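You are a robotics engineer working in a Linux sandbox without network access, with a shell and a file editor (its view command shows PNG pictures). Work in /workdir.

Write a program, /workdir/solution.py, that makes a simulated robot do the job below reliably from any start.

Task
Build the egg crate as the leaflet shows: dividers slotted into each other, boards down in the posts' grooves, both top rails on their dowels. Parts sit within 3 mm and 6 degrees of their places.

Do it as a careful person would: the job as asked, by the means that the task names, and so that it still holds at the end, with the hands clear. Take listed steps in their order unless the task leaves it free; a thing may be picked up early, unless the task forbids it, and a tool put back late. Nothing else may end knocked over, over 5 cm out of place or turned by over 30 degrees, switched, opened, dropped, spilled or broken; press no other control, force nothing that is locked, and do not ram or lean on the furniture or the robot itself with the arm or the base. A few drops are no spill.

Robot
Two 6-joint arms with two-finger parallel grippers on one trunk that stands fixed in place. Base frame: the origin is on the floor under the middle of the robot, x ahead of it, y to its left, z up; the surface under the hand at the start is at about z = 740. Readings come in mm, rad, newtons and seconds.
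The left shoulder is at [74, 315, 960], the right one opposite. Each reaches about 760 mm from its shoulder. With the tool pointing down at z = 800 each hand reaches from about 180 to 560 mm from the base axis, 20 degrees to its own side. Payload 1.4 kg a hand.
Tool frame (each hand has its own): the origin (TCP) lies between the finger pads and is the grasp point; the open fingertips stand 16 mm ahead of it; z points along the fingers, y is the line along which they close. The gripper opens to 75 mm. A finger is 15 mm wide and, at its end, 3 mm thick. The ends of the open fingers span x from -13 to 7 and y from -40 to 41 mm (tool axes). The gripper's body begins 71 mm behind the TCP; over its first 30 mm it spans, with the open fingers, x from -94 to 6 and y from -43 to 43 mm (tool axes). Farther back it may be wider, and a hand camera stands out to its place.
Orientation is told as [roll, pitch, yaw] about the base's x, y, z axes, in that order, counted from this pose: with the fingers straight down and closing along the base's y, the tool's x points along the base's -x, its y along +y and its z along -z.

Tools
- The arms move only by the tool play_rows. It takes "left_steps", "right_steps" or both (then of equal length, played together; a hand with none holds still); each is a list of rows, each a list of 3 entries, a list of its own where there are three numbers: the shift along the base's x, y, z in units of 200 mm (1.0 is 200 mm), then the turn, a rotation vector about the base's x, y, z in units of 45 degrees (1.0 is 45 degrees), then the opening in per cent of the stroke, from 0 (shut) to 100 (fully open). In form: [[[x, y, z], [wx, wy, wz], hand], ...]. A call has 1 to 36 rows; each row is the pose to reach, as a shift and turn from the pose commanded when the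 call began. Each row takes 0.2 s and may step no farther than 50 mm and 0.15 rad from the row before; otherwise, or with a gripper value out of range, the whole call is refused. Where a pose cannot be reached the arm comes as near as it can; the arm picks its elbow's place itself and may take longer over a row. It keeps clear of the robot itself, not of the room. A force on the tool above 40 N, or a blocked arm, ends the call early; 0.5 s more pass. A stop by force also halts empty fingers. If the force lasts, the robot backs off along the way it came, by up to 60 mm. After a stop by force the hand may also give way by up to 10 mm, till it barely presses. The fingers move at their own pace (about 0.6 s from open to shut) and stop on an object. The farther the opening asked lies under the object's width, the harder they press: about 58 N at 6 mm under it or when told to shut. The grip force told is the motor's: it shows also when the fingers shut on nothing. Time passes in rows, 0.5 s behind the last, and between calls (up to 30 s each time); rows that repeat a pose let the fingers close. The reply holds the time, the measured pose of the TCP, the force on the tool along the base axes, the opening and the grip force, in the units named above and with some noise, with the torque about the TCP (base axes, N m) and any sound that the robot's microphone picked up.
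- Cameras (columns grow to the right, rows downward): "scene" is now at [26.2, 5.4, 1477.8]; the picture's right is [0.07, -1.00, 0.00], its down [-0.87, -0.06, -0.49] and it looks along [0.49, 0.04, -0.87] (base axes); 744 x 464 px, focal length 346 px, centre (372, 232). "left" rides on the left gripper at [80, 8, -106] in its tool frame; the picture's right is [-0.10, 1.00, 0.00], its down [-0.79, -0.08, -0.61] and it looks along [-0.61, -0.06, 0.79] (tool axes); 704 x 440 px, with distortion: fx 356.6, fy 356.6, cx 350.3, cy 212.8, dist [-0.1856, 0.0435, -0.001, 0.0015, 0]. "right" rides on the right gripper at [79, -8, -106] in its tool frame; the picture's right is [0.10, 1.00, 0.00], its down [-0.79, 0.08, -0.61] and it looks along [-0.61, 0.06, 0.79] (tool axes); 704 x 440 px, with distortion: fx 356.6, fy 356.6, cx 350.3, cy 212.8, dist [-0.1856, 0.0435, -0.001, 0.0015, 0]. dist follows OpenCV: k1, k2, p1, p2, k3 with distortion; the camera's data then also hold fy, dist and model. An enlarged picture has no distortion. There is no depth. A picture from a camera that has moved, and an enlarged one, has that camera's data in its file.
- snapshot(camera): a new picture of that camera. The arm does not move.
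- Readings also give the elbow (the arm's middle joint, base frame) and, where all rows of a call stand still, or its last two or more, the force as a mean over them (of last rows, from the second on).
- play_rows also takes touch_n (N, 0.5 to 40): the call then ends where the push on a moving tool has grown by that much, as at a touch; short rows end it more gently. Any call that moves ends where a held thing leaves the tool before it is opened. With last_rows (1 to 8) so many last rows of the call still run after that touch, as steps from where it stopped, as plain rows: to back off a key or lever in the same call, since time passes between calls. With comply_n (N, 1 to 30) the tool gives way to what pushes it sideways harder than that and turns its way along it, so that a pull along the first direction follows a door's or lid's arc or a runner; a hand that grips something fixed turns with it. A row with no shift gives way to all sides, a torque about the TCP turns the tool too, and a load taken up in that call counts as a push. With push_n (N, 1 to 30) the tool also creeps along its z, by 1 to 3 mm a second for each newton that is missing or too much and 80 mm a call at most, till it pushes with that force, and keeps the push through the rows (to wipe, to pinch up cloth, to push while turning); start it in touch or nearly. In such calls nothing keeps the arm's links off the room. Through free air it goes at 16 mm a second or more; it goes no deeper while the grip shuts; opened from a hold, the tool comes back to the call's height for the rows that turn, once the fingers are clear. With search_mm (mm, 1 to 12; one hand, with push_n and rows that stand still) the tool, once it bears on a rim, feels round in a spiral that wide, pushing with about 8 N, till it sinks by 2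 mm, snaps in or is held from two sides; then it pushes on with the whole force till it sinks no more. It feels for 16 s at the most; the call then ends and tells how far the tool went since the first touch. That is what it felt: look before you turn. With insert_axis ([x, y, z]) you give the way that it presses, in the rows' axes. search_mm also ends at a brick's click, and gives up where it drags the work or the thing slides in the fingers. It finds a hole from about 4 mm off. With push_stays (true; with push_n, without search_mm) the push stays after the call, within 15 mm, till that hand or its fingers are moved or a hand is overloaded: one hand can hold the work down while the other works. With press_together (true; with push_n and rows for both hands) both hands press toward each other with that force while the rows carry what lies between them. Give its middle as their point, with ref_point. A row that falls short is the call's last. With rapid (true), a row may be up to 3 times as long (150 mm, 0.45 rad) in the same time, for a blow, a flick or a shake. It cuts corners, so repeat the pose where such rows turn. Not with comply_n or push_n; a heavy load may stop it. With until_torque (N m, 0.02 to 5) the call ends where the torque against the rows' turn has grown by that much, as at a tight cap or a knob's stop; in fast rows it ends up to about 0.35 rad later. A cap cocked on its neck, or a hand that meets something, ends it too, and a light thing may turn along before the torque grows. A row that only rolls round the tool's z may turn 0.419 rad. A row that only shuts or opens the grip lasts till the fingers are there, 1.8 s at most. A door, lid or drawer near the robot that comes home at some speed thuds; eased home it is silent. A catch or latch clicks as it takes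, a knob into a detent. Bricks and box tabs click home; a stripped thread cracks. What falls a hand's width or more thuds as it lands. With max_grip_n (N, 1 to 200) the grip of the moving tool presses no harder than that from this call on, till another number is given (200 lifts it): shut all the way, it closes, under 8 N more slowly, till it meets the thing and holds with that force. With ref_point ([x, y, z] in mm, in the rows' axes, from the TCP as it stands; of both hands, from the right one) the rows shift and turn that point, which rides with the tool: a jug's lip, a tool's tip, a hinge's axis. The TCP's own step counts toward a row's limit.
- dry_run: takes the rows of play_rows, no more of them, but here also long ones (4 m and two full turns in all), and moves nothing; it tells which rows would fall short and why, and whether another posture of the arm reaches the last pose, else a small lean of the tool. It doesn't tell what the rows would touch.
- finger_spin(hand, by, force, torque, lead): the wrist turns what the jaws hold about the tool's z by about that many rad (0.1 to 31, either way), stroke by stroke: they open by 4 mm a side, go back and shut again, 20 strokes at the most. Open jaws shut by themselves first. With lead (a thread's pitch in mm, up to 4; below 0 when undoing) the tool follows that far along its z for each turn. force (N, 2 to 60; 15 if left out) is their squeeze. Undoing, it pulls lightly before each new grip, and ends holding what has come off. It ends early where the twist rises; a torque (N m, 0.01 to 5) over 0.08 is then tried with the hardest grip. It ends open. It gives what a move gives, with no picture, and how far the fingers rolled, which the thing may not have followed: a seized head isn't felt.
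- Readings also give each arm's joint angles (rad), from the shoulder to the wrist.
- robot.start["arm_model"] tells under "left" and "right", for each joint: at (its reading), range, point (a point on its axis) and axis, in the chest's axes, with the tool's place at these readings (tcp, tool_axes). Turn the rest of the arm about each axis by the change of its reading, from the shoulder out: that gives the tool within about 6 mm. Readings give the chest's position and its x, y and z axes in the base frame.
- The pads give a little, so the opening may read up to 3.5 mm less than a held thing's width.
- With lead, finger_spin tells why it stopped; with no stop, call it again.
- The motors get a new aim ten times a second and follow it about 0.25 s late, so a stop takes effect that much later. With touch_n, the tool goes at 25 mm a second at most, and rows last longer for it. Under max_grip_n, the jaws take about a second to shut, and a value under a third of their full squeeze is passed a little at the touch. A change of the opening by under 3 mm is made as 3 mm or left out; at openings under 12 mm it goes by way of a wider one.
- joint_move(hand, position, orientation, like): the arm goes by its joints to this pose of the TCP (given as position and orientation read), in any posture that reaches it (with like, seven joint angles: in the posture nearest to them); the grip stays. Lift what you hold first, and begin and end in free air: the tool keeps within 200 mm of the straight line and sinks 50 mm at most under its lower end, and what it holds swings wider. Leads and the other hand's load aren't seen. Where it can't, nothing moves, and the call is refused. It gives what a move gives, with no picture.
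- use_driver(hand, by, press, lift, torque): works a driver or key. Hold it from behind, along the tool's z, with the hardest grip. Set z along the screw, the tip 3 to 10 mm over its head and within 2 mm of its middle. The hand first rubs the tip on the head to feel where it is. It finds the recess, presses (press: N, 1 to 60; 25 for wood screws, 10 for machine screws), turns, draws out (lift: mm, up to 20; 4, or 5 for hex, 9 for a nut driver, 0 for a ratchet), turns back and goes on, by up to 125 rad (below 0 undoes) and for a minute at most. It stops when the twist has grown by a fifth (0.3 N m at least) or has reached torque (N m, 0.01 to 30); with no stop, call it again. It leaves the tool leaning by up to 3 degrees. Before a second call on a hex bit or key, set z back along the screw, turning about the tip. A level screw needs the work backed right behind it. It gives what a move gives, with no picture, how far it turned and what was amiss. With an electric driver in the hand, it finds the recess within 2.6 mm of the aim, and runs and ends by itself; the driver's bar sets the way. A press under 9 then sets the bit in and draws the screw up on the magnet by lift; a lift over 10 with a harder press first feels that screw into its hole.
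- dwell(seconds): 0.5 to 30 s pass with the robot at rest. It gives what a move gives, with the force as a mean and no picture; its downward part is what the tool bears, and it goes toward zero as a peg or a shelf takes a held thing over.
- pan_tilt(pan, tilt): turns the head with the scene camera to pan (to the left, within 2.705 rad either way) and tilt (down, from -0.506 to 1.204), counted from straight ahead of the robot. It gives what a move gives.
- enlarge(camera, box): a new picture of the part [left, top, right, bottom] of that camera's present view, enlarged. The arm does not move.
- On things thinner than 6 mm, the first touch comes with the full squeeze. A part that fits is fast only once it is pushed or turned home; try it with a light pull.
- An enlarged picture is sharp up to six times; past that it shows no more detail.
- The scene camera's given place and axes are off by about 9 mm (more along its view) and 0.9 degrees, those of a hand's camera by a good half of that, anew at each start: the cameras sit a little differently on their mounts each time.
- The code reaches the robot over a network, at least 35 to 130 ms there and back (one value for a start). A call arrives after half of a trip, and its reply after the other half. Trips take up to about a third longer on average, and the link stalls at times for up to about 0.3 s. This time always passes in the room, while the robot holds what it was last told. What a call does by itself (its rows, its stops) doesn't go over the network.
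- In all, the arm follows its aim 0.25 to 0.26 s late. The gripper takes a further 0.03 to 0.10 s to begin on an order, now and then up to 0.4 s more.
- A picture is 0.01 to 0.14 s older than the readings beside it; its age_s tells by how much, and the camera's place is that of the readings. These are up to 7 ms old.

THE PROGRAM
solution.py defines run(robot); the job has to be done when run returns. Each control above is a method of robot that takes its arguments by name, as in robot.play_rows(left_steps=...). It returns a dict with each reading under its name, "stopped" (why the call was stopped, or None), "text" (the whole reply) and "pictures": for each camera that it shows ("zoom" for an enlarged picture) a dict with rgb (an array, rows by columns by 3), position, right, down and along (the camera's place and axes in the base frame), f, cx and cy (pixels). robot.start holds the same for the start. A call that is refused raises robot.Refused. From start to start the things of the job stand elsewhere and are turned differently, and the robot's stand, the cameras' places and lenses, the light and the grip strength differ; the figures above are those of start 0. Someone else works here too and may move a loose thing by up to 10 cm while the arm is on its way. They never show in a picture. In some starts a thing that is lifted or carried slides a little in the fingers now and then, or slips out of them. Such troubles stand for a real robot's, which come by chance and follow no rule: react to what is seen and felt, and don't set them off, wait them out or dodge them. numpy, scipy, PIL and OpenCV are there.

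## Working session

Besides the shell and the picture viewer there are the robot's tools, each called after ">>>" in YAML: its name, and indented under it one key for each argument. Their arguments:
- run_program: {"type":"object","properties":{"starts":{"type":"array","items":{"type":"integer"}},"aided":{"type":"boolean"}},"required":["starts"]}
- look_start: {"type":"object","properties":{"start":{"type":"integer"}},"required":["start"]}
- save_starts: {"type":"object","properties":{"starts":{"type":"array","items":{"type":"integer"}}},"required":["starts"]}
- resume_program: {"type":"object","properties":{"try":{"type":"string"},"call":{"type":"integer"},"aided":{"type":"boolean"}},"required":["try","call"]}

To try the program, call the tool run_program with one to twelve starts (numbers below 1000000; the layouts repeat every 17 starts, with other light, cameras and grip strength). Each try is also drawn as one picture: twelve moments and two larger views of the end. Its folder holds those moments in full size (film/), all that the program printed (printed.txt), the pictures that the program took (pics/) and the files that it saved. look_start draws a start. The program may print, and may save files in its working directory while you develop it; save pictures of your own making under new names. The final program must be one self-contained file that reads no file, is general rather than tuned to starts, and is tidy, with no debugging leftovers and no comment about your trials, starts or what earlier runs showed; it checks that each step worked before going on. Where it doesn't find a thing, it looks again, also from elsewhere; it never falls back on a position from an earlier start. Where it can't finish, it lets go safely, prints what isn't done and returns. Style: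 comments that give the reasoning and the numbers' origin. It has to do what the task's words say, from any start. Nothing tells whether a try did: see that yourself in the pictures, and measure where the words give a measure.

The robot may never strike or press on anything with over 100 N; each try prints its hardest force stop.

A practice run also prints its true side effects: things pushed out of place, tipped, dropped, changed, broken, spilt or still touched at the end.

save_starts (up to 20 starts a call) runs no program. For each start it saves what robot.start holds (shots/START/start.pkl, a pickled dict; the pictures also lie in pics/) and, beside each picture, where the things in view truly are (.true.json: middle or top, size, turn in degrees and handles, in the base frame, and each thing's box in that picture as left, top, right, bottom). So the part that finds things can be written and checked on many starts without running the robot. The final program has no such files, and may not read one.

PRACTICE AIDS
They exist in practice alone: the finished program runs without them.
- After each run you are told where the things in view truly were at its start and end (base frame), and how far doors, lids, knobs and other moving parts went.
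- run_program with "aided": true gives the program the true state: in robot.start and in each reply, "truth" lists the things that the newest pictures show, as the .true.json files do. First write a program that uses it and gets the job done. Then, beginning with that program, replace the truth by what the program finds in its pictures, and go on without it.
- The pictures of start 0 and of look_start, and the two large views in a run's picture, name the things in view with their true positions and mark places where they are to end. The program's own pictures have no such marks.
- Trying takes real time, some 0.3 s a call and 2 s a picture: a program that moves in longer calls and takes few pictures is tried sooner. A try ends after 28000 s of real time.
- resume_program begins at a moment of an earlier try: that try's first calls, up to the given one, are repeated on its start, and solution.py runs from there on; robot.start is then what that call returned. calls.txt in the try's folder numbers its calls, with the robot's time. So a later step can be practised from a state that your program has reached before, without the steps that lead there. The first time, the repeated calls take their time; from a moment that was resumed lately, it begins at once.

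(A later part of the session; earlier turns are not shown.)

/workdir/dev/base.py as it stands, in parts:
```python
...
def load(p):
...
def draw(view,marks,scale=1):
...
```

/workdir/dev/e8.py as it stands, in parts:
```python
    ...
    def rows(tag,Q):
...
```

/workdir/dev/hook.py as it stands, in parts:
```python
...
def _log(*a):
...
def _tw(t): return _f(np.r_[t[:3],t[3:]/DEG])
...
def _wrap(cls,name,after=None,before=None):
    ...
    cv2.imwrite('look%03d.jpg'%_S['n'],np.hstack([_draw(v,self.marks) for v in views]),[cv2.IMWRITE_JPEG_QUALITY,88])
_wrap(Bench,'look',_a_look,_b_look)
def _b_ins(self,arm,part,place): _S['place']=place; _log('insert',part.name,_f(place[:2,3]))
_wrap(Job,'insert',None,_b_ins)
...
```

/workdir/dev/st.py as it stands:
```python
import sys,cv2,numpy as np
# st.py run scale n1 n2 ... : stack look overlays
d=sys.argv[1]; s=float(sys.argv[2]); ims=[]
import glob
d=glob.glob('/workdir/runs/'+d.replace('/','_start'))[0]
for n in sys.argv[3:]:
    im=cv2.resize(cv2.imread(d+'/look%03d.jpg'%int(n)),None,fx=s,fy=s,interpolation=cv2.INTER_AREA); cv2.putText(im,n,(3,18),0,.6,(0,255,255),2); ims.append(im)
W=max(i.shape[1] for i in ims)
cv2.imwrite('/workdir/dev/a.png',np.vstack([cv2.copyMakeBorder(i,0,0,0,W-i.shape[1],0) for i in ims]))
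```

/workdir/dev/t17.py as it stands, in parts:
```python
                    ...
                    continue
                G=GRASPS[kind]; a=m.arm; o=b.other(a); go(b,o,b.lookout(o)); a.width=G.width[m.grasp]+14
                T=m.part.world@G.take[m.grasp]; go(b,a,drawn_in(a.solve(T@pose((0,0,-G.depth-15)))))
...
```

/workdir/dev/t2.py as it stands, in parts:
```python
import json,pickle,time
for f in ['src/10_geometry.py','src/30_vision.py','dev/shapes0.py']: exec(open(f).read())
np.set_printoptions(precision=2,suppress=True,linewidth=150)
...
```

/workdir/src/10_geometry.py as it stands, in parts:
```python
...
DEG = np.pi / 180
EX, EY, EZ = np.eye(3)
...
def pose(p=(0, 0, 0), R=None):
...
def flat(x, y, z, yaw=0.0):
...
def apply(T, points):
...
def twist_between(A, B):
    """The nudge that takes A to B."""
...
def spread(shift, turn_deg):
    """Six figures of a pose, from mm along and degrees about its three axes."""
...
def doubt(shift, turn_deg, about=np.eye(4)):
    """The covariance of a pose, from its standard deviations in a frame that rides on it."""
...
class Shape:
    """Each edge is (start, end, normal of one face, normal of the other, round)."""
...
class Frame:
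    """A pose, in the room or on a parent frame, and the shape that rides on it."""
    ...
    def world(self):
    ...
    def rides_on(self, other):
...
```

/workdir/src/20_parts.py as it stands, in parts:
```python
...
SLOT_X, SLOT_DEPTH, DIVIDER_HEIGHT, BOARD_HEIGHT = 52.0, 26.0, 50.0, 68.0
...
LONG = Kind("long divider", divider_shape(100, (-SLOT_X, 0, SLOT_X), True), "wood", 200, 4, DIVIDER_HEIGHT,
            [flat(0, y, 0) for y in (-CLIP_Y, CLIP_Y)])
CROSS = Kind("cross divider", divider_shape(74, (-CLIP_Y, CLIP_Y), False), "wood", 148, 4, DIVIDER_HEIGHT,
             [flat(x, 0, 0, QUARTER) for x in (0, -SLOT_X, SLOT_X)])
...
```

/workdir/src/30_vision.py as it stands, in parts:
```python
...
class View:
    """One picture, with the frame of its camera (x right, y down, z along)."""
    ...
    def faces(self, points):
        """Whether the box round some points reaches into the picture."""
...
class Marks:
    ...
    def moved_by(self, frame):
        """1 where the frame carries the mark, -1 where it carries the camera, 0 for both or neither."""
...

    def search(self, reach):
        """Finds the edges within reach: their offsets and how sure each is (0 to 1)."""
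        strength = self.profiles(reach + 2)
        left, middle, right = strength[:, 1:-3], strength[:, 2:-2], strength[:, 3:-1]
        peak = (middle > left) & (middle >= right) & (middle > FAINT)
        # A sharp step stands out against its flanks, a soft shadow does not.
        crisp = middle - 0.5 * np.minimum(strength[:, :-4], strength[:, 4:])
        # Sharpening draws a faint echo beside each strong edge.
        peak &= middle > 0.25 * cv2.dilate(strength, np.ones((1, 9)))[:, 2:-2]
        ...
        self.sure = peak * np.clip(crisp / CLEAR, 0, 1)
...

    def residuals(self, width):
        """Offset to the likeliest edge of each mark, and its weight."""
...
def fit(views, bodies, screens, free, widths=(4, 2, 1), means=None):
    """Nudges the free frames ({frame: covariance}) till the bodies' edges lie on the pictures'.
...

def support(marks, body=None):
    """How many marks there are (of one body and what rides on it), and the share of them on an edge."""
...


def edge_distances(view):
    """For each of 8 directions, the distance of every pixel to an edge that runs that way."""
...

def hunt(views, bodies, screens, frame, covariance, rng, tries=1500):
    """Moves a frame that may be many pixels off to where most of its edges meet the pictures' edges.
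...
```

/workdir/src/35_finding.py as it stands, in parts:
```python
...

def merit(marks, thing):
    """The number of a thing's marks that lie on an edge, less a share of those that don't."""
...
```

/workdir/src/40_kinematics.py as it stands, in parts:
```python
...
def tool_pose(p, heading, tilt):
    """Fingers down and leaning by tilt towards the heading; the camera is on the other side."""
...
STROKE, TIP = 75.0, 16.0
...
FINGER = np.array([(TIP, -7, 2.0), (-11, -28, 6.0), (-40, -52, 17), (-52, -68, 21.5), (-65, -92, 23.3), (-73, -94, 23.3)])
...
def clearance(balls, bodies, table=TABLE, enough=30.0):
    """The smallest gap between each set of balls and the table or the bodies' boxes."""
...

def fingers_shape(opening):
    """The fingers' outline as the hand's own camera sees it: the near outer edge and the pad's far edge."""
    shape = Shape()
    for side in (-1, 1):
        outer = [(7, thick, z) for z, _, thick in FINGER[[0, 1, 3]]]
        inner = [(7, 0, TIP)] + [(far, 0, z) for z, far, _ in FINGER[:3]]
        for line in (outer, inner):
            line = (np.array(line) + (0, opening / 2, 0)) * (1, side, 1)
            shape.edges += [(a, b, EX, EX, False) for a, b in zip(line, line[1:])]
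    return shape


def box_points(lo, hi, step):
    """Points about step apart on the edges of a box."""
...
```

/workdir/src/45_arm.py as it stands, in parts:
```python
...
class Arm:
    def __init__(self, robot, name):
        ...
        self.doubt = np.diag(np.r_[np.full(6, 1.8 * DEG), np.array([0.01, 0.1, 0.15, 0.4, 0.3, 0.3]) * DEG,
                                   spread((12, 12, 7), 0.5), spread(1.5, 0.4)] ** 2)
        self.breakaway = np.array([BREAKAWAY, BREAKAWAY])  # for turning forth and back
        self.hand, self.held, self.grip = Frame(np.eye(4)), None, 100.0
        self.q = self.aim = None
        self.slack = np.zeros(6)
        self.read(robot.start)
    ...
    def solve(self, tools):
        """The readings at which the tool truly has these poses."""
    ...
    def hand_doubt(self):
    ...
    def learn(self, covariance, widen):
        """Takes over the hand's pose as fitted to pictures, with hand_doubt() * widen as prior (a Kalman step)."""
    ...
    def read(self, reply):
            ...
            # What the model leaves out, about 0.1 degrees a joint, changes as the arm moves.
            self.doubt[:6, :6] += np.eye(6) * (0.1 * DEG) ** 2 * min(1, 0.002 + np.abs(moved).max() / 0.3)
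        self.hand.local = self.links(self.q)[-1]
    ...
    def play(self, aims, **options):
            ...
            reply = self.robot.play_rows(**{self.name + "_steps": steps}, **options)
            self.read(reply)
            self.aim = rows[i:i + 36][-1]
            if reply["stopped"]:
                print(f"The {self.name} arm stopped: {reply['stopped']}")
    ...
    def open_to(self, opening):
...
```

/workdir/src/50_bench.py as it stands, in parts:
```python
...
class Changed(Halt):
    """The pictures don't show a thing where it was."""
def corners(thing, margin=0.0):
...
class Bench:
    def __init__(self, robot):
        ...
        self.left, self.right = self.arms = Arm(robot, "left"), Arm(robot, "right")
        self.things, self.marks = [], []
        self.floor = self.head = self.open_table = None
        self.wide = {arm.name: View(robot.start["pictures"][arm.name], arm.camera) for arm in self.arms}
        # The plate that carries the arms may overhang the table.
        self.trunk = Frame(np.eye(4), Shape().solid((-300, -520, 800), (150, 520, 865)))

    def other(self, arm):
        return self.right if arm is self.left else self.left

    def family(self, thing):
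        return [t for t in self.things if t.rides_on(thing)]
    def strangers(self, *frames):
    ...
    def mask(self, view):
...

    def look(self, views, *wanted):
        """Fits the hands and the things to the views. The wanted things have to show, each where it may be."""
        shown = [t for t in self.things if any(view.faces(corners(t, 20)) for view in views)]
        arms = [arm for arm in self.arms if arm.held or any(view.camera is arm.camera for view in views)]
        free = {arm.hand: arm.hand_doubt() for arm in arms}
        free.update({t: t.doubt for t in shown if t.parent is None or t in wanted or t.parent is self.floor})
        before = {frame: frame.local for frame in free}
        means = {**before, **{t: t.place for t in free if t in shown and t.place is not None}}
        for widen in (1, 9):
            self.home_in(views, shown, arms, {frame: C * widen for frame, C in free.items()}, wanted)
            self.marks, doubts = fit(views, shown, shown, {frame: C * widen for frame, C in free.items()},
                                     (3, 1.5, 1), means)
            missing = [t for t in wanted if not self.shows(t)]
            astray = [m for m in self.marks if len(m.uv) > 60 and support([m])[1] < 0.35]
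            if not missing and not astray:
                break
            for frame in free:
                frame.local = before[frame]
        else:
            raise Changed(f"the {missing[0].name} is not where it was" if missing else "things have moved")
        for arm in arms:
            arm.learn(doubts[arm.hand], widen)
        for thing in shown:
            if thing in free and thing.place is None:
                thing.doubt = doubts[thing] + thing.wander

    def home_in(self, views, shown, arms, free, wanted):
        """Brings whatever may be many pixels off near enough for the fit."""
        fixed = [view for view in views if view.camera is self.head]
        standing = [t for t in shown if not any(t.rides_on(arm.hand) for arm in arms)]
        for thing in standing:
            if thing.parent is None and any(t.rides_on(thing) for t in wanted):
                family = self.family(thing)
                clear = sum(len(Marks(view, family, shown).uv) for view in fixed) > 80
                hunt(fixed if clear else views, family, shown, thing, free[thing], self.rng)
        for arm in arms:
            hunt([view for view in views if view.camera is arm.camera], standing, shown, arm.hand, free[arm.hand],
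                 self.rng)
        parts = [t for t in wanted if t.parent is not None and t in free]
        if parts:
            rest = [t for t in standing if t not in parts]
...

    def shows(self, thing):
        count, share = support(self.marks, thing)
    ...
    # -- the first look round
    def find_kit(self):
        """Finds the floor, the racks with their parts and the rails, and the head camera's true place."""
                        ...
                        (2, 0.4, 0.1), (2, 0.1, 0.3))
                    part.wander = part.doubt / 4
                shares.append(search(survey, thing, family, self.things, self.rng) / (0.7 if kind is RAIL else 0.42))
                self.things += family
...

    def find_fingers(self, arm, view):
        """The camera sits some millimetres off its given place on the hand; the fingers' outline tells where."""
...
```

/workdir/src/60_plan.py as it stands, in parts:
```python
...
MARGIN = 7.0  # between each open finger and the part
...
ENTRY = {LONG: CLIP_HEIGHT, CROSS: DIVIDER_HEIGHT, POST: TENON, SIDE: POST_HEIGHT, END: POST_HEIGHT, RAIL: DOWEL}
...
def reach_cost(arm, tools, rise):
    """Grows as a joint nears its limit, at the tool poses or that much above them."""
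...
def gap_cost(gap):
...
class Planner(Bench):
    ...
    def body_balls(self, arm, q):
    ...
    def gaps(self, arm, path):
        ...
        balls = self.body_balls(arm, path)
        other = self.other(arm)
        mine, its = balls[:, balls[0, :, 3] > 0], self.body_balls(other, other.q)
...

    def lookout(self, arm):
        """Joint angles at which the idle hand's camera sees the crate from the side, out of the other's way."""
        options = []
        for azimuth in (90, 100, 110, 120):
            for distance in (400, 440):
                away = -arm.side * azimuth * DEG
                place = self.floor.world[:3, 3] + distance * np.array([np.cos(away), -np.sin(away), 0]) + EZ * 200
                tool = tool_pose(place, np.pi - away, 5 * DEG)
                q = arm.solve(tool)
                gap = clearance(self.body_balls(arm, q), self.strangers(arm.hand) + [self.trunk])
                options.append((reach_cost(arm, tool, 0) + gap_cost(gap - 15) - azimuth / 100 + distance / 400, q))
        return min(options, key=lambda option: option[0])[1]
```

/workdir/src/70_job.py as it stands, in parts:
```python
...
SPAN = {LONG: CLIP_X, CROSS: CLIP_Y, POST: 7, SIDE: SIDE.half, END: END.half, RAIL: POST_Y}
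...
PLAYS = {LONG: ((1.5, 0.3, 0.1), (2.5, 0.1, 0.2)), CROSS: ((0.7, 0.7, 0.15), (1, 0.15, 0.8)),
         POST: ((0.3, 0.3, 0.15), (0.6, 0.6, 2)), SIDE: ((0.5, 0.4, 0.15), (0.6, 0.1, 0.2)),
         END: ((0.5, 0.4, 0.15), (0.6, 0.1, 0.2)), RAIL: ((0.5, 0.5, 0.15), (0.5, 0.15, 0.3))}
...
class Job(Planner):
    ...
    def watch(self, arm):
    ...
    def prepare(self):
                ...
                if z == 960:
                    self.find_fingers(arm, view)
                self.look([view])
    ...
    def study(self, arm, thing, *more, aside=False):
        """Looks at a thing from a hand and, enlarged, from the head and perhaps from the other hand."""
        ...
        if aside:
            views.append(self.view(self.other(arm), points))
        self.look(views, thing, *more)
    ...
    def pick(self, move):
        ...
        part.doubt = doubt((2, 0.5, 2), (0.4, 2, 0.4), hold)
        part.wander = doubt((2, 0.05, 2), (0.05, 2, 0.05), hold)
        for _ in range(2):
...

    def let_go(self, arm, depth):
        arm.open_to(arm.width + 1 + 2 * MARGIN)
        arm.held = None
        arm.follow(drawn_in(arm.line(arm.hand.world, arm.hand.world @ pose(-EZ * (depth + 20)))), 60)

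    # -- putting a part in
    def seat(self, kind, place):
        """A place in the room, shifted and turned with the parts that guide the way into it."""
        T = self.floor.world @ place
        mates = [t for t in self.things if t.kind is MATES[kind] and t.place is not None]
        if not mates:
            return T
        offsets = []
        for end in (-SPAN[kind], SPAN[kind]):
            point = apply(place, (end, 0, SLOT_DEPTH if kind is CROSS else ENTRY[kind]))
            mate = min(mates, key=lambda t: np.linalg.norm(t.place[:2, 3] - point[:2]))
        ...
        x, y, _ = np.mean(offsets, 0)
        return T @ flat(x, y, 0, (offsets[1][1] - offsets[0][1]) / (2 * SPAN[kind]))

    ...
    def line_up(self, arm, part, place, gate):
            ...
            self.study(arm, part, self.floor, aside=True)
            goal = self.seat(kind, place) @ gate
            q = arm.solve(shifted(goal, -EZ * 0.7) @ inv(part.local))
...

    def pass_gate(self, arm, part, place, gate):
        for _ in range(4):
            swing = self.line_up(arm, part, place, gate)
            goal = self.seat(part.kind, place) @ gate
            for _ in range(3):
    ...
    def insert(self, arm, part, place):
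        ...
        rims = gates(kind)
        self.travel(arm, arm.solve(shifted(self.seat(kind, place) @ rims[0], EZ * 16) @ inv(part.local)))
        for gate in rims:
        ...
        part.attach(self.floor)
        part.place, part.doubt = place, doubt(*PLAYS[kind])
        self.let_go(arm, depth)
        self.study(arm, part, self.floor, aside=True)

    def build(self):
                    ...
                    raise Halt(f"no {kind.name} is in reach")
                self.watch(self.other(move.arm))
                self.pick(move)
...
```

```bash
cd /workdir && cat > dev/t18.py <<'E'
exec(open('dev/base.py').read())
rng=np.random.default_rng(0)
def shape(lines,w,dy):
    sh=Shape()
    for side in(-1,1):
        for line in lines:
            l=(np.array(line,float)+(0,w/2+dy,0))*(1,side,1); sh.edges+=[(p,q,EX,EX,False) for p,q in zip(l,l[1:])]
    return sh
G=pose((80,8,-106),Rotation.from_matrix(np.c_[[-0.10,1,0],[-0.79,-0.08,-0.61],[-0.61,-0.06,0.79]]).as_matrix())
lines=[[(7,2,16),(7,6,-11)],[(7,0,16),(-7,0,16),(-28,0,-11)]]
ims=[]
for run in('016_start7','016_start15'):
    fs=sorted(glob.glob(f'runs/{run}/pics/*left.png'))
    for dy in(0,.4,.8):
      for f,w in zip(fs[1:7],[75]*3+[18]*3):
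        cam=Frame(G); v=View(load(f[:-4]),cam); F=Frame(np.eye(4),shape(lines,w,dy)); L=doubt(5,.01)
        hunt([v],[F],[],cam,L,rng,500); m,_=fit([v],[F],[],{cam:L},(3,1.5,1),{cam:G})
        print(run,dy,w,twist_between(G,cam.local)[:3],'%.2f'%support(m)[1])
        if dy==0 and f in(fs[1],fs[4]): ims.append(draw(v,m,5)[5*140:5*300,5*(230 if w>50 else 250):5*(440 if w>50 else 420)])
cv2.imwrite('dev/a.png',cv2.resize(np.vstack([np.hstack(ims[:2]),np.hstack(ims[2:])]),None,fx=.7,fy=.7))
E
python3 dev/t18.py
```

```text
016_start7 0 75 [ 3.92 -0.55 11.1 ] 0.84
016_start7 0 75 [ 3.89 -0.43 11.06] 0.94
016_start7 0 75 [1.91 1.47 2.45] 0.56
016_start7 0 18 [ 4.    0.05 12.65] 0.86
016_start7 0 18 [ 3.99  0.05 12.62] 0.84
016_start7 0 18 [ 4.02  0.15 12.31] 0.84
016_start7 0.4 75 [ 3.97 -0.4   9.7 ] 0.86
016_start7 0.4 75 [ 3.94 -0.16  9.54] 0.96
016_start7 0.4 75 [ 3.93 -0.22  9.53] 0.94
016_start7 0.4 18 [4.16 0.88 7.23] 0.90
016_start7 0.4 18 [4.16 0.83 7.21] 0.84
016_start7 0.4 18 [4.19 0.91 6.97] 0.88
016_start7 0.8 75 [ 4.03 -0.2   8.27] 0.86
016_start7 0.8 75 [4.   0.09 8.07] 0.98
016_start7 0.8 75 [ 3.98 -0.02  8.11] 0.96
016_start7 0.8 18 [4.29 1.66 2.16] 0.88
016_start7 0.8 18 [4.32 1.64 1.94] 0.92
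016_start7 0.8 18 [4.35 1.74 1.59] 0.86
016_start15 0 75 [-0.33 -2.79  4.95] 0.94
016_start15 0 75 [-0.36 -2.82  4.94] 0.84
016_start15 0 75 [-0.26 -2.67  4.7 ] 0.90
016_start15 0 18 [-0.26 -2.45  8.27] 0.82
016_start15 0 18 [-0.38 -2.39  9.35] 0.86
016_start15 0 18 [-0.29 -1.8   6.54] 0.78
016_start15 0.4 75 [-0.33 -2.59  3.41] 0.94
016_start15 0.4 75 [-0.36 -2.57  3.36] 0.88
016_start15 0.4 75 [-0.26 -2.51  3.23] 0.90
016_start15 0.4 18 [-0.28 -1.87  3.09] 0.84
016_start15 0.4 18 [-0.43 -1.83  4.6 ] 0.80
016_start15 0.4 18 [-0.25 -0.92  0.9 ] 0.68
016_start15 0.8 75 [-0.35 -2.41  1.92] 0.92
016_start15 0.8 75 [-0.35 -2.36  1.77] 0.90
016_start15 0.8 75 [-0.27 -2.32  1.77] 0.90
016_start15 0.8 18 [-0.3  -1.21 -2.29] 0.88
016_start15 0.8 18 [-0.5  -1.34  0.23] 0.80
016_start15 0.8 18 [-0.23 -0.27 -4.72] 0.78
```

View /workdir/dev/a.png

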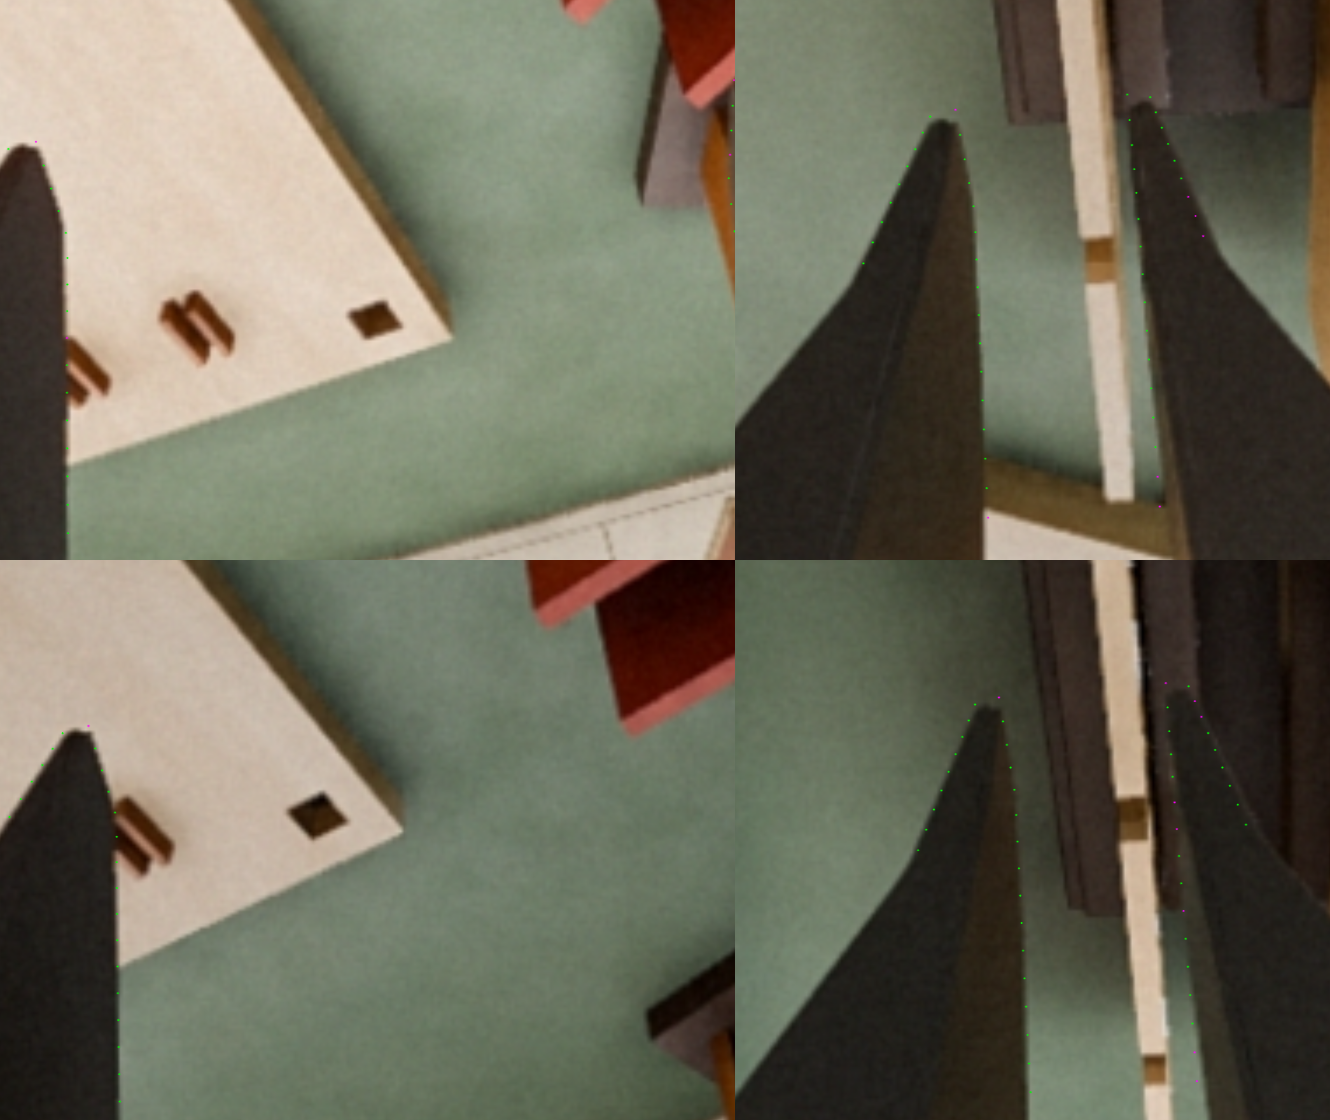

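```bash
cd /workdir && python3 - <<'E'
def sub(p,*pairs):
    p='/workdir/'+p; s=open(p).read()
    for a,b in zip(pairs[::2],pairs[1::2]):
        assert s.count(a)==1,(p,a,s.count(a))
        s=s.replace(a,b)
    open(p,'w').write(s)
import inspect
open('/workdir/dev/ed.py','w').write('''def sub(p,*pairs):
    p='/workdir/'+p; s=open(p).read()
    for a,b in zip(pairs[::2],pairs[1::2]):
        assert s.count(a)==1,(p,a,s.count(a))
        s=s.replace(a,b)
    open(p,'w').write(s)
def between(p,a,b,new):
    """replace from the start of a up to (not including) b"""
    p='/workdir/'+p; s=open(p).read()
    assert s.count(a)==1,(p,a,s.count(a))
    i=s.index(a); j=s.index(b,i+1) if b else len(s)
    open(p,'w').write(s[:i]+new+s[j:])
''')
exec(open('/workdir/dev/ed.py').read())
between('src/40_kinematics.py','def fingers_shape','def box_points','''def fingers_shape(opening):
    """The fingertips' outline as the hand's own camera sees it: the near outer edge and the pad's far edge."""
    shape = Shape()
    for side in (-1, 1):
        outer = [(7, thick, z) for z, _, thick in FINGER[:2]]
        inner = [(7, 0, TIP)] + [(far, 0, z) for z, far, _ in FINGER[:2]]
        for line in (outer, inner):
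            line = (np.array(line) + (0, opening / 2 + 0.25, 0)) * (1, side, 1)
            shape.edges += [(a, b, EX, EX, False) for a, b in zip(line, line[1:])]
    return shape


''')
sub('src/45_arm.py','spread(1.5, 0.4)] ** 2)','spread(2, 0.6)] ** 2)',
'''        self.q = self.aim = None
''','''        self.q = self.aim = self.partner = None
''',
'''            self.read(reply)
            self.aim = rows[i''','''            self.read(reply)
            self.partner.read(reply)
            self.aim = rows[i''',
'''min(1, 0.002 + np.abs(moved).max() / 0.3)''','''min(1, 0.001 + np.abs(moved).max() / 0.2)''')
between('src/50_bench.py','    def look(self','    def shows(','''    def look(self, views, *wanted):
        """Fits the hands and the things to the views. The wanted things have to show, each near where it was."""
        shown = [t for t in self.things if any(view.faces(corners(t, 20)) for view in views)]
        screens = shown + [self.trunk]
        arms = [arm for arm in self.arms if arm.held or any(view.camera is arm.camera for view in views)]
        free = {arm.hand: arm.hand_doubt() for arm in arms}
        for thing in shown:
            if thing in wanted or thing.parent is self.floor:
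                free[thing] = thing.doubt + thing.wander
            elif thing.parent is None:
                free[thing] = thing.doubt + thing.wander / (1 if any(t.rides_on(thing) for t in wanted) else 25)
        before = {frame: frame.local for frame in free}
        means = {frame: local if getattr(frame, "place", None) is None else frame.place for frame, local in before.items()}
        widened = dict.fromkeys(free, 1)
        standing = [t for t in shown if not any(t.rides_on(arm.hand) for arm in arms)]
        for arm in arms:
            hunt([view for view in views if view.camera is arm.camera], standing, screens, arm.hand, free[arm.hand],
                 self.rng)
        self.marks, doubts = fit(views, shown, screens, free, (3, 1.5, 1), means)
        # What fits badly, and always what is held, is sought farther afield, and stays there if it fits better.
        for widen in (1, 12):
            found = False
            for frame in sorted(free, key=lambda f: f.parent is not None):
                count, share = support(self.marks, frame)
                watched = frame in wanted or frame not in shown
                if count > 15 and (share < (0.72 if widen == 1 else 0.6 if watched else 0.45)
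                                   or widen == 1 and any(frame is arm.held for arm in arms)):
                    loose = (free[frame] + (doubt(2, 0.5) if frame not in shown else frame.wander)) * widen
                    if self.seek(views, shown, screens, frame, loose):
                        found, widened[frame] = True, 4 * widen
                        means[frame] = frame.local
            if found:
                self.marks, doubts = fit(views, shown, screens, {f: C * widened[f] for f, C in free.items()},
                                         (2, 1), means)
        missing = [t for t in wanted if not self.shows(t)]
        if missing or any(len(m.uv) > 60 and support([m])[1] < 0.35 for m in self.marks):
            for frame in free:
                frame.local = before[frame]
            raise Changed(f"the {missing[0].name} is not where it was" if missing else "things have moved")
        for arm in arms:
            arm.learn(doubts[arm.hand], widened[arm.hand])
        for thing in shown:
            if thing in free and thing.place is None:
                thing.doubt = doubts[thing]

    def seek(self, views, shown, screens, frame, loose):
        """Tries a frame all over its covariance; tells whether it has found a clearly better pose."""
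        start = frame.local
        own = [view for view in views if view.camera.rides_on(frame)]
        bodies = [t for t in shown if t.rides_on(frame) != bool(own)]
        views = own or views
        old = merit(fit(views, bodies, screens, {frame: loose}, (1,))[0], frame)
        frame.local = start
        hunt(views, bodies, screens, frame, loose, self.rng, tries=800)
        marks, _ = fit(views, bodies, screens, {frame: loose}, (2, 1))
        if merit(marks, frame) > old + 3 + 0.03 * support(marks, frame)[0]:
            return True
        frame.local = start
        return False

''')
between('src/50_bench.py','    def find_fingers(',None,'''    def find_fingers(self, arm, views):
        """The camera sits some millimetres off its given place on the hand; the fingers' outline tells where."""
        fingers = Frame(np.eye(4), fingers_shape(arm.width), arm.hand)
        loose, given = doubt((4, 4, 7), 0.1), arm.camera.local
        for view in views:
            view.blind = None
        hunt(views, [fingers], [], arm.camera, loose, self.rng)
        marks, _ = fit(views, [fingers], [], {arm.camera: loose}, (3, 1.5, 1), {arm.camera: given})
        for view in views:
            self.mask(view)
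        return support(marks)[1]
''')
sub('src/50_bench.py','''        self.things, self.marks = [], []
''','''        self.left.partner, self.right.partner = self.right, self.left
        self.things, self.marks = [], []
''','(150, 520, 865)','(160, 520, 865)',
'''                    part.wander = part.doubt / 4
''','''                    part.wander = part.doubt / 2
''',
'''    def other(self, arm):
        return self.right if arm is self.left else self.left

''','')
between('src/30_vision.py','def support(','def edge_distances','''def support(marks, frame=None):
    """How many marks there are (of those that a frame moves), and the share of them that lie on an edge."""
    hits = [np.zeros(0)]
    for m in marks:
        hits.append((m.residuals(1.0)[1] > 0.15)[slice(None) if frame is None else m.moved_by(frame) != 0])
    hits = np.concatenate(hits)
    return len(hits), hits.mean() if len(hits) else 0.0


def merit(marks, frame):
    """The number of a frame's marks that lie on an edge, less a share of those that don't."""
    count, share = support(marks, frame)
    return count * (share - 0.4)


''')
between('src/35_finding.py','def merit(','def search(','')
between('src/60_plan.py','    def lookout(',None,'''    def lookout(self, arm):
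        """Joint angles at which the idle hand's camera sees the crate from the side, out of the other's way.

        The fingers leave only the top of its picture clear, which looks nearly along the tool."""
        options = []
        for azimuth in (90, 100, 110, 120):
            for distance in (290, 330):
                away = arm.side * azimuth * DEG
                place = self.floor.world[:3, 3] + distance * np.array([np.cos(away), np.sin(away), 0]) + EZ * 250
                tool = tool_pose(place, away + np.pi, 46 * DEG)
                q = arm.solve(tool)
                gap = clearance(self.body_balls(arm, q), self.strangers(arm.hand) + [self.trunk])
                options.append((reach_cost(arm, tool, 0) + gap_cost(gap - 15) - azimuth / 100 - distance / 200, q))
        return min(options, key=lambda option: option[0])[1]
''')
sub('src/60_plan.py','other = self.other(arm)','other = arm.partner')
sub('src/70_job.py','self.view(self.other(arm), points)','self.view(arm.partner, points)','self.watch(self.other(move.arm))','self.watch(move.arm.partner)',
'self.find_fingers(arm, view)','self.find_fingers(arm, [self.wide[arm.name], view])',
'''        part.place, part.doubt = place, doubt(*PLAYS[kind])
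        self.let_go(arm, depth)
        self.study(arm, part, self.floor, aside=True)
''','''        part.place, part.doubt, part.wander = place, doubt(*PLAYS[kind]), doubt(*PLAYS[kind])
        self.let_go(arm)
        for _ in range(3):
            self.study(arm, part, self.floor, aside=True)
            if kind is not LONG or abs(twist_between(place, part.local)[3]) < 2.5 * DEG:
                break
            # A long divider tips over in its clips at a breath. Within 4 degrees it rights itself.
            for opening in (kind.thickness + 3, kind.thickness + 3, kind.thickness + 2 * MARGIN):
                arm.open_to(opening)
        self.withdraw(arm, depth)
        self.study(arm, part, self.floor, aside=True)
''','''    def let_go(self, arm, depth):
        arm.open_to(arm.width + 1 + 2 * MARGIN)
        arm.held = None
''','''    def let_go(self, arm):
        arm.open_to(arm.width + 1 + 2 * MARGIN)
        arm.held = None

    def withdraw(self, arm, depth):
''',
'''        part.wander = doubt((2, 0.05, 2), (0.05, 2, 0.05), hold)''','''        part.wander = doubt((2, 0.05, 2), (0.05, 2, 0.05), hold)''',
'''    def seat(self, kind, place):
        """A place in the room, shifted and turned with the parts that guide the way into it."""''','''    def seat(self, kind, place, gate):
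        """A gate over a place, in the room, shifted and turned with the parts that form it."""''',
'''        if not mates:
            return T
''','''        if not mates:
            return T @ gate
''',
'''SLOT_DEPTH if kind is CROSS else ENTRY[kind]))''','''gate[2, 3]))''',
'''        return T @ flat(x, y, 0, (offsets[1][1] - offsets[0][1]) / (2 * SPAN[kind]))''','''        if kind is CROSS and gate[2, 3] < ENTRY[kind]:
            # It is in their slots by now, and slides the long dividers to where it belongs.
            return T @ flat(x, 0, 0) @ gate
        return T @ flat(x, y, 0, (offsets[1][1] - offsets[0][1]) / (2 * SPAN[kind])) @ gate''')
p='/workdir/src/70_job.py'; s=open(p).read()
s=s.replace('self.seat(kind, place) @ gate','self.seat(kind, place, gate)').replace('self.seat(part.kind, place) @ gate','self.seat(part.kind, place, gate)').replace('self.seat(kind, place) @ rims[0]','self.seat(kind, place, rims[0])')
s=s.replace("point = apply(place, (end, 0, gate[2, 3]))","point = apply(place, (end, 0, SLOT_DEPTH if kind is CROSS else ENTRY[kind]))")
open(p,'w').write(s)
sub('dev/hook.py',"_wrap(Bench,'look',_a_look,_b_look)","""_wrap(Bench,'look',_a_look,_b_look)
_wrap(Bench,'seek',lambda self,c,r,v,s,sc,f,l:_log('  seek moved',f.name or 'hand',_tw(twist_between(c,f.local))) if r else 0,lambda self,v,s,sc,f,l:f.local)""")
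E
sed -i 's/b.other(a)/a.partner/' dev/t17.py; dev/build.sh dev/hook.py
cat > dev/lg.sh <<'E'
#!/bin/bash
# lg.sh run/start [from] [to] : compact log
sed -n "${2:-1},${3:-9999}p" /workdir/runs/${1/\//_start}/log.txt | sed -E 's/^ *([0-9]+) +[0-9.]+ +/\1 /; s/ [0-9.]+s / /; s/-0\.0/0/g; s/0\.0\b/0/g; s/\b0\./\./g; s/ floor [0-9]+\/[0-9.]+//' | cut -c1-${W:-200}
E
chmod +x dev/lg.sh
```

```text
1937 solution.py
```

>>> run_program:
  starts: [15,7]

```text
start 15: the program ran to its end; ended at 1034 s after 942 calls; force stops 0; side effects: crate end0 is still touched; picture: runs/017_start15/film.png
truly, at the start (base frame, mm): egg crate floor middle [304.0, 22.0, 754.0], turned 0.0 degrees; corner post middle [534.0, 347.0, 790.0], turned -163.0 degrees; corner post middle [551.0, 291.0, 790.0], turned 107.0 degrees; corner post middle [568.0, 236.0, 790.0], turned -163.0 degrees; corner post middle [585.0, 180.0, 790.0], turned 107.0 degrees; long divider middle [263.0, 298.0, 773.0], turned -84.0 degrees; long side board middle [339.0, 306.0, 782.0], turned -84.0 degrees; end board middle [514.0, -250.0, 782.0], turned -114.0 degrees; top rail middle [201.0, -326.0, 747.0], turned 88.0 degrees; long divider middle [301.0, 302.0, 773.0], turned -84.0 degrees; long side board middle [377.0, 309.0, 782.0], turned -84.0 degrees; end board middle [548.0, -265.0, 782.0], turned -114.0 degrees; top rail middle [312.0, -320.0, 747.0], turned 90.0 degrees; cross divider middle [409.0, -204.0, 773.0], turned -114.0 degrees; cross divider middle [444.0, -219.0, 773.0], turned -114.0 degrees; cross divider middle [479.0, -234.0, 773.0], turned -114.0 degrees
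truly, at the end (base frame, mm): egg crate floor middle [304.0, 22.0, 754.0], turned 0.0 degrees; corner post middle [198.0, 101.0, 792.0], turned -90.0 degrees; corner post middle [200.0, -57.0, 793.0], turned 1.0 degrees; corner post middle [408.0, 102.0, 792.0], turned 179.0 degrees; corner post middle [410.0, -56.0, 792.0], turned 90.0 degrees; long divider middle [303.0, -4.0, 783.0], turned 0.0 degrees; long side board middle [305.0, -56.0, 792.0], turned 1.0 degrees; end board middle [198.0, 21.0, 861.0], turned -90.0 degrees; top rail middle [201.0, -326.0, 747.0], turned 88.0 degrees; long divider middle [303.0, 48.0, 783.0], turned 0.0 degrees; long side board middle [303.0, 102.0, 792.0], turned 0.0 degrees; end board middle [547.0, -265.0, 782.0], turned -114.0 degrees; top rail middle [312.0, -320.0, 747.0], turned 90.0 degrees; cross divider middle [303.0, 22.0, 783.0], turned -89.0 degrees; cross divider middle [252.0, 22.0, 783.0], turned -89.0 degrees; cross divider middle [355.0, 23.0, 783.0], turned -89.0 degrees
Stopped: things have moved

start 7: the program ran to its end; ended at 301 s after 271 calls; force stops 0; side effects: crate cross0 is still touched; picture: runs/017_start7/film.png
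truly, at the start (base frame, mm): egg crate floor middle [373.0, 35.0, 754.0], turned -178.0 degrees; corner post middle [528.0, 408.0, 790.0], turned 154.0 degrees; corner post middle [503.0, 356.0, 790.0], turned 64.0 degrees; corner post middle [477.0, 304.0, 790.0], turned 154.0 degrees; corner post middle [452.0, 251.0, 790.0], turned 64.0 degrees; long divider middle [238.0, 274.0, 773.0], turned -61.0 degrees; long side board middle [305.0, 310.0, 782.0], turned -61.0 degrees; end board middle [490.0, -203.0, 782.0], turned -74.0 degrees; top rail middle [200.0, -284.0, 747.0], turned 76.0 degrees; long divider middle [272.0, 292.0, 773.0], turned -61.0 degrees; long side board middle [338.0, 328.0, 782.0], turned -61.0 degrees; end board middle [526.0, -192.0, 782.0], turned -74.0 degrees; top rail middle [291.0, -192.0, 747.0], turned -95.0 degrees; cross divider middle [380.0, -235.0, 773.0], turned -74.0 degrees; cross divider middle [417.0, -224.0, 773.0], turned -74.0 degrees; cross divider middle [453.0, -213.0, 773.0], turned -74.0 degrees
truly, at the end (base frame, mm): egg crate floor middle [373.0, 35.0, 754.0], turned -178.0 degrees; corner post middle [528.0, 408.0, 790.0], turned 154.0 degrees; corner post middle [503.0, 356.0, 790.0], turned 64.0 degrees; corner post middle [477.0, 304.0, 790.0], turned 154.0 degrees; corner post middle [452.0, 251.0, 790.0], turned 64.0 degrees; long divider middle [374.0, 13.0, 783.0], turned 2.0 degrees; long side board middle [305.0, 310.0, 782.0], turned -61.0 degrees; end board middle [489.0, -203.0, 782.0], turned -74.0 degrees; top rail middle [200.0, -284.0, 747.0], turned 76.0 degrees; long divider middle [372.0, 57.0, 783.0], turned 2.0 degrees; long side board middle [338.0, 328.0, 782.0], turned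 -61.0 degrees; end board middle [526.0, -192.0, 782.0], turned -74.0 degrees; top rail middle [291.0, -192.0, 747.0], turned -95.0 degrees; cross divider middle [373.0, 35.0, 810.0], turned 92.0 degrees; cross divider middle [416.0, -224.0, 773.0], turned -74.0 degrees; cross divider middle [453.0, -213.0, 773.0], turned -74.0 degrees
Stopped: the cross divider does not go in
```

```bash
cd /workdir && cat > dev/ev.py <<'E'
import sys,re,glob
# ev.py run/start [from_call to_call]: event summary
for a in [x for x in sys.argv[1:] if '/' in x]:
    rng=[int(x) for x in sys.argv[1:] if '/' not in x]+[0,99999][len([x for x in sys.argv[1:] if '/' not in x]):]
    print('==',a); out=''
    for l in open(glob.glob('/workdir/runs/'+a.replace('/','_start'))[0]+'/log.txt'):
        m=re.match(r' *(\d+) +([\d.]+) +(.*)',l)
        if not m: out+='\n'+l.rstrip(); continue
        c,t,r=int(m[1]),m[2],m[3]
        if not rng[0]<=c<=rng[1]: continue
        def sh(s): return re.sub(r'\b0\.','.',re.sub(r'-?\b0\.0\b','0',s))
        if r.startswith('pick'): out+=f'\n{c} {r}:'
        elif r.startswith('look'):
            n=re.match(r'look#(\d+)',r)[1]
            if 'AT' in r: out+=f' #{n}'+sh(r.split('AT')[1])
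            lo=[s for s in re.findall(r'\d+/(0\.\d+)',r) if float(s)<.55]
            if lo: out+=f' (#{n} low {min(lo)})'
        elif r.startswith('settle'):
            m=re.search(r'(\d+) pulses -> ([\d.inf]+)',r)
            if int(m[1])>5: out+=f' <{m[1]}p {m[2]}>'
        elif r.startswith('pass_gate') and 'RAISED' not in r: out+=' |G'
        elif r.startswith('swing'): out+=' v'
        elif r.startswith('let_go'): out+=' |L'
        elif r.startswith('gripped'): out+=' '+r.split(' q')[0][8:]
        elif r.startswith('seek'): out+=' {'+sh(r[11:])+'}'
        elif r.split()[0] in('lowered','grip','watch','park','insert','prepare','find_kit','kit','fingers','left','right') and 'RAISED' not in r: pass
        else: out+=f'\n  !{c} '+r[:200]
    print(out)
E
python3 dev/ev.py 017/15 017/7
```

```text
== 017/15Traceback (most recent call last):
  File "/workdir/dev/ev.py", line 14, in <module>
    n=re.match(r'look#(\d+)',r)[1]
      ~~~~~~~~~~~~~~~~~~~~~~~~~^^^
TypeError: 'NoneType' object is not subscriptable
```

```bash
cd /workdir && sed -i "s/elif r.startswith('look'):/elif r.startswith('look#'):/" dev/ev.py; python3 dev/ev.py 017/15 017/7
```

```text
== 017/15

28 pick long divider: 3.0 cost 0.3 |G #12[1.7 5.8 22.7 .5 .5 .2] #13[1.2 -1.8 14.0 -.6 -.2 0] v #14[1.0 -.1 4.7 -.1 0 0] #15[.9 -.1 4.7 -.1 0 0] #16[-.4 .2 3.1 0 .3 0] #17[-.3 .4 .8 0 .1 0] |L #18[-.2 .3 .2 -.4 0 0] #19[-.1 .3 .2 0 -.1 0]
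87 pick long divider: 3.0 cost 0.3 |G #24[-1.8 1.6 24.4 .2 .7 .1] #25[2.8 -1.0 13.9 -.5 -.4 .1] #26[1.7 -2.2 14.1 -.8 -.2 .1] v #27[-1.1 .4 5.1 .1 .7 0] #28[.5 .1 2.9 -.2 .1 .1] #29[.4 .1 .3 -.1 0 .1] |L #30[.4 .1 .1 -.1 0 .1] #31[.4 .1 0 -.1 0 .1]
147 pick cross divider: {long divider [-1.5 0 .3 -8.0 -.1 0]} 3.0 cost 0.1 |G {long divider [.8 .2 0 4.9 .1 .1]} {long divider [1.1 .1 0 4.9 0 0]} #37[-.3 -2.9 64.4 -.2 -.6 0] #38[-.5 2.4 53.0 .7 -.1 -1.2] <12p 1.18> #39[-2.1 .2 53.1 .2 .4 -1.2] #40[-1.3 .5 53.0 .4 .3 -.1] v #41[1.1 -1.2 45.4 -.3 -.7 -.1] |G #42[1.2 -1.1 27.2 -.1 -.4 .1] #43[-1.3 1.1 27.4 .3 .1 .3] #44[-1.9 1.1 27.4 .3 .2 -.2] v {long divider [1.1 .6 .1 5.6 0 0]} #45[.8 -1.0 19.7 -.4 -.7 -.2] #46[.7 -.6 1.1 -.2 -.5 0] #47[.2 -.3 2.3 -.1 -.3 -.1] #48[.8 -.7 .5 -.1 -.3 0] |L #49[.6 -.6 .1 .1 0 0] #50[.6 -.6 .1 .2 0 0]
242 pick cross divider: 3.3 cost 0.1 |G #56[2.2 -3.4 62.0 -.3 -.9 .7] #57[-.8 1.5 54.1 .6 .2 .1] #58[-1.6 -.1 53.9 .2 .4 .2] v #59[2.1 -2.2 44.1 -.6 -.9 .2] |G #60[.7 -1.2 27.1 -.2 -.2 .2] #61[-1.5 .9 27.0 .2 .3 -.1] v #62[1.6 -.9 19.7 -.4 -.8 -.1] #63[1.1 -.6 .9 -.2 -.5 -.1] #64[.1 .2 3.5 0 -.2 -.1] #65[.5 -.1 .3 -.2 -.3 -.1] |L #66[.3 -.1 .1 .4 0 -.1] #67[.3 0 .1 .4 0 -.1]
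321 pick cross divider: {long divider [-.6 .4 -.1 -8.0 0 0]} {short stand [.1 -1.7 0 0 0 -.2]} 3.0 cost 0.1 {long divider [-.7 .1 .2 -10.1 -.1 0]} |G {long divider [.5 .1 .1 4.9 0 0]} #73[-3.3 -4.1 64.7 -.4 -.4 -.2] #74[0 2.8 54.2 .9 -.3 -.2] #75[-2.0 .8 54.1 .4 .2 -.1] v #76[.4 -1.4 45.2 -.4 -.7 -.1] |G #77[-.2 -.7 27.9 -.1 -.3 0] #78[-1.3 1.0 27.9 .3 -.1 .7] v #79[1.3 -1.2 19.3 -.5 -.9 .7] #80[-.1 -.3 3.4 -.1 -.3 .3] #81[.2 -.7 .2 0 0 .1] |L #82[.1 -.7 0 -.1 .1 .1] #83[.1 -.7 .1 .2 0 .1]
399 pick post: 23.4 cost 0.0 |G {long divider [-.5 0 .1 4.9 -.1 -.1]} #89[-3.2 -2.7 27.1 -.4 .5 -.3] #90[2.8 2.2 17.7 .3 -.4 -.4] v #91[-.4 .2 9.1 -.6 .8 -.5] #92[-.4 .3 -.1 -.2 .5 -.2] |L #93[-.2 .1 0 .2 -.2 -.4] #94[-.2 .1 -.1 .1 -.1 -.4]
446 pick post: 23.1 cost 0.1 |G #99[.6 -2.3 29.1 -.2 .3 -.1] #100[-1.6 1.6 18.4 .5 .6 .8] v #101[-.6 0 8.3 0 .2 0] #102[-.2 0 0 .1 0 -.1] |L #103[-.2 0 0 .1 0 .2] #104[-.1 -.1 0 .1 -.2 .4]
495 pick post: {hand [3.0 .2 0 0 -.2 .4]} 23.4 cost 0.1 |G #109[-1.1 1.4 29.0 .5 -.2 0] #110[3.6 -1.0 17.6 -.2 -.9 .3] #111[1.0 -2.4 18.5 -.6 -.2 -.1] v #112[.2 .3 7.0 0 .1 -.1] #113[.3 .3 .1 0 .2 -.1] |L #114[.2 .3 -.1 0 .2 .1] #115[.4 .1 -.1 -.1 0 -.1]
547 pick post: 23.4 cost 0.3 |G #120[1.4 2.6 26.6 -.2 -.7 -1.1] #121[.8 -2.1 16.5 -.6 -.1 .2] #122[-1.3 -.1 16.3 0 .4 .2] #123[-.4 -1.0 16.4 -.1 .4 .2] v v v #124[.1 -.3 8.8 .1 .3 .1] #125[0 0 .3 -.3 .3 0] |L #126[-.1 0 0 -.1 .1 -.5] #127[.1 0 0 -.1 .1 .1]
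614 pick side board: 5.0 cost 0.3 |G #132[-.9 3.4 92.6 .3 2.5 0] #133[-1.8 -1.2 79.3 -.7 2.8 -.1] #134[-.2 -.3 79.1 -.5 2.5 0] v #135[-.7 .7 68.4 0 3.0 0] |G #136[-.8 .6 68.4 0 3.0 0] #137[1.8 -.4 68.3 -.2 2.5 0] #138[2.2 -.4 68.5 -.1 2.4 -.3] <6p 0.60> #139[2.8 -.8 68.9 -.2 2.3 -.3] v #140[1.5 -.1 57.0 .3 2.8 -.5] #141[1.5 .8 .2 0 .1 .2] |L #142[.5 1.8 .2 1.0 0 .1] #143[.2 1.8 .2 1.0 -.1 .1]
700 pick side board: 5.0 cost 0.3 |G #148[-1.7 3.2 88.1 .3 3.4 -.1] <12p 1.34> #149[.8 -.4 79.3 -.7 2.7 0] <12p 1.33> #150[.2 -.8 79.0 -.9 2.9 .2] <12p 1.60> #151[.1 -.6 79.0 -1.0 2.9 .1] <12p 1.38> #152[-.2 -1.0 78.8 -1.2 3.3 .3] <12p 1.79> v #153[-3.2 1.7 69.2 -.1 4.6 .6] |G #154[-3.4 1.6 69.0 -.1 4.6 .6] <12p 2.40> #155[2.8 .1 70.3 -.5 3.2 .6] <12p 1.65> #156[2.9 -1.0 68.8 -.7 3.4 .2] <12p 2.03> #157[3.3 -1.0 69.6 -.8 3.3 .2] <12p 2.08> #158[3.7 -1.6 69.5 -1.0 3.3 0] <12p 2.10> v #159[-.1 1.5 58.2 .2 4.8 0] #160[-1.3 .8 1.2 .2 .7 0] |L #161[0 .6 .1 -.1 .1 0] #162[0 .7 .1 0 0 0]
901 pick end board: 5.0 cost 0.0 (#167 low 0.51) |G #168[3.0 -1.8 88.2 -.4 2.8 0] (#168 low 0.35) #169[-3.1 1.1 78.4 .2 4.3 .3] (#169 low 0.36) #170[-3.5 1.0 78.2 .2 4.5 .1] (#170 low 0.37) v #171[-.5 0 70.1 -.3 3.3 0] (#171 low 0.32)
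  !942 look RAISED Changed things have moved
  !942 pass_gate RAISED Changed things have moved
  !942 insert RAISED Changed things have moved
  !942 END real 1375 s
== 017/7

28 pick long divider: 3.1 cost 0.3 (#11 low 0.51) |G {long divider [.7 0 -1.1 .1 -1.0 .1]} #12[5.4 4.8 20.2 .5 -1.1 -.1] #13[.3 -1.3 12.8 -.5 -.1 0] v #14[.4 0 3.5 -.1 -.2 -.1] #15[.5 0 3.5 -.1 -.2 -.1] #16[3.0 -.5 1.4 -.2 -.7 -.1] #17[2.9 -.5 .5 0 -.2 -.1] |L #18[2.9 -.4 .2 -.1 -.1 0] #19[2.9 -.4 .1 -.1 -.1 0]
83 pick long divider: 3.1 cost 0.3 {long divider [.4 -.7 -11.2 .4 .4 .2]} |G #24[-1.6 .1 24.5 .1 0 .2] #25[1.7 -.8 13.6 .1 -.5 0] v {long divider [1.7 -.2 .3 -10.7 0 0]} #26[-1.4 .4 5.3 .6 .5 -.1] #27[-.7 -.2 1.7 .3 .3 0] <6p 1.32> #28[.2 .3 1.8 .3 .1 0] #29[2.5 -.3 .6 .2 -.3 0] |L {long divider [.7 0 .1 -7.6 0 0]} #30[2.4 -.1 .3 -7.8 0 -.1] #31[2.5 -.2 .2 -7.7 0 -.1] {long divider [-.3 -.6 0 6.5 0 -.1]} #32[2.6 -.2 -.1 -.6 0 0] #33[2.4 -.1 .1 -.1 0 0]
157 pick cross divider: 3.1 cost 0.0 |G {long divider [2.3 -.1 .3 -10.8 0 .1]} #39[-.5 2.0 60.5 -.1 -.2 -2.7] #40[3.6 -2.9 54.0 -.2 -.4 .6] v #41[2.7 -2.5 42.4 .1 0 .6] |G #42[3.2 -2.3 29.8 -.3 -.3 .1] #43[3.3 -.9 26.5 .2 -.3 -.2] v v v #44[3.2 -1.0 24.5 0 -.4 -.2] {long divider [.7 0 .1 4.8 0 .1]} #45[.1 .5 25.4 .3 .3 -.2] #46[2.4 -1.7 28.9 0 -.1 -.2] v v v {long divider [-.4 0 .1 -4.7 0 -.1]} #47[2.8 -.9 24.6 -.2 -.6 -.2] {long divider [.6 .7 .2 5.6 0 0]} #48[-.2 .1 27.6 .1 .1 -.2] #49[.9 -.9 27.7 -.1 0 -.2] v v v #50[.3 -.2 24.4 0 -.1 -.2] #51[-.6 .6 26.4 .2 .1 -.1] <7p 0.98> #52[.8 -1.0 26.9 0 .1 .1] v v v #53[.2 -.7 24.6 -.1 -.1 .1]
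  !271 pass_gate RAISED Halt the cross divider does not go in
  !271 insert RAISED Halt the cross divider does not go in
  !271 END real 411 s
```

```bash
cd /workdir && python3 dev/st.py 017/7 0.85 38 44 53; cp dev/a.png dev/b.png;  python3 dev/st.py 017/15 0.85 110 154 171
```

```text
(no output)
```

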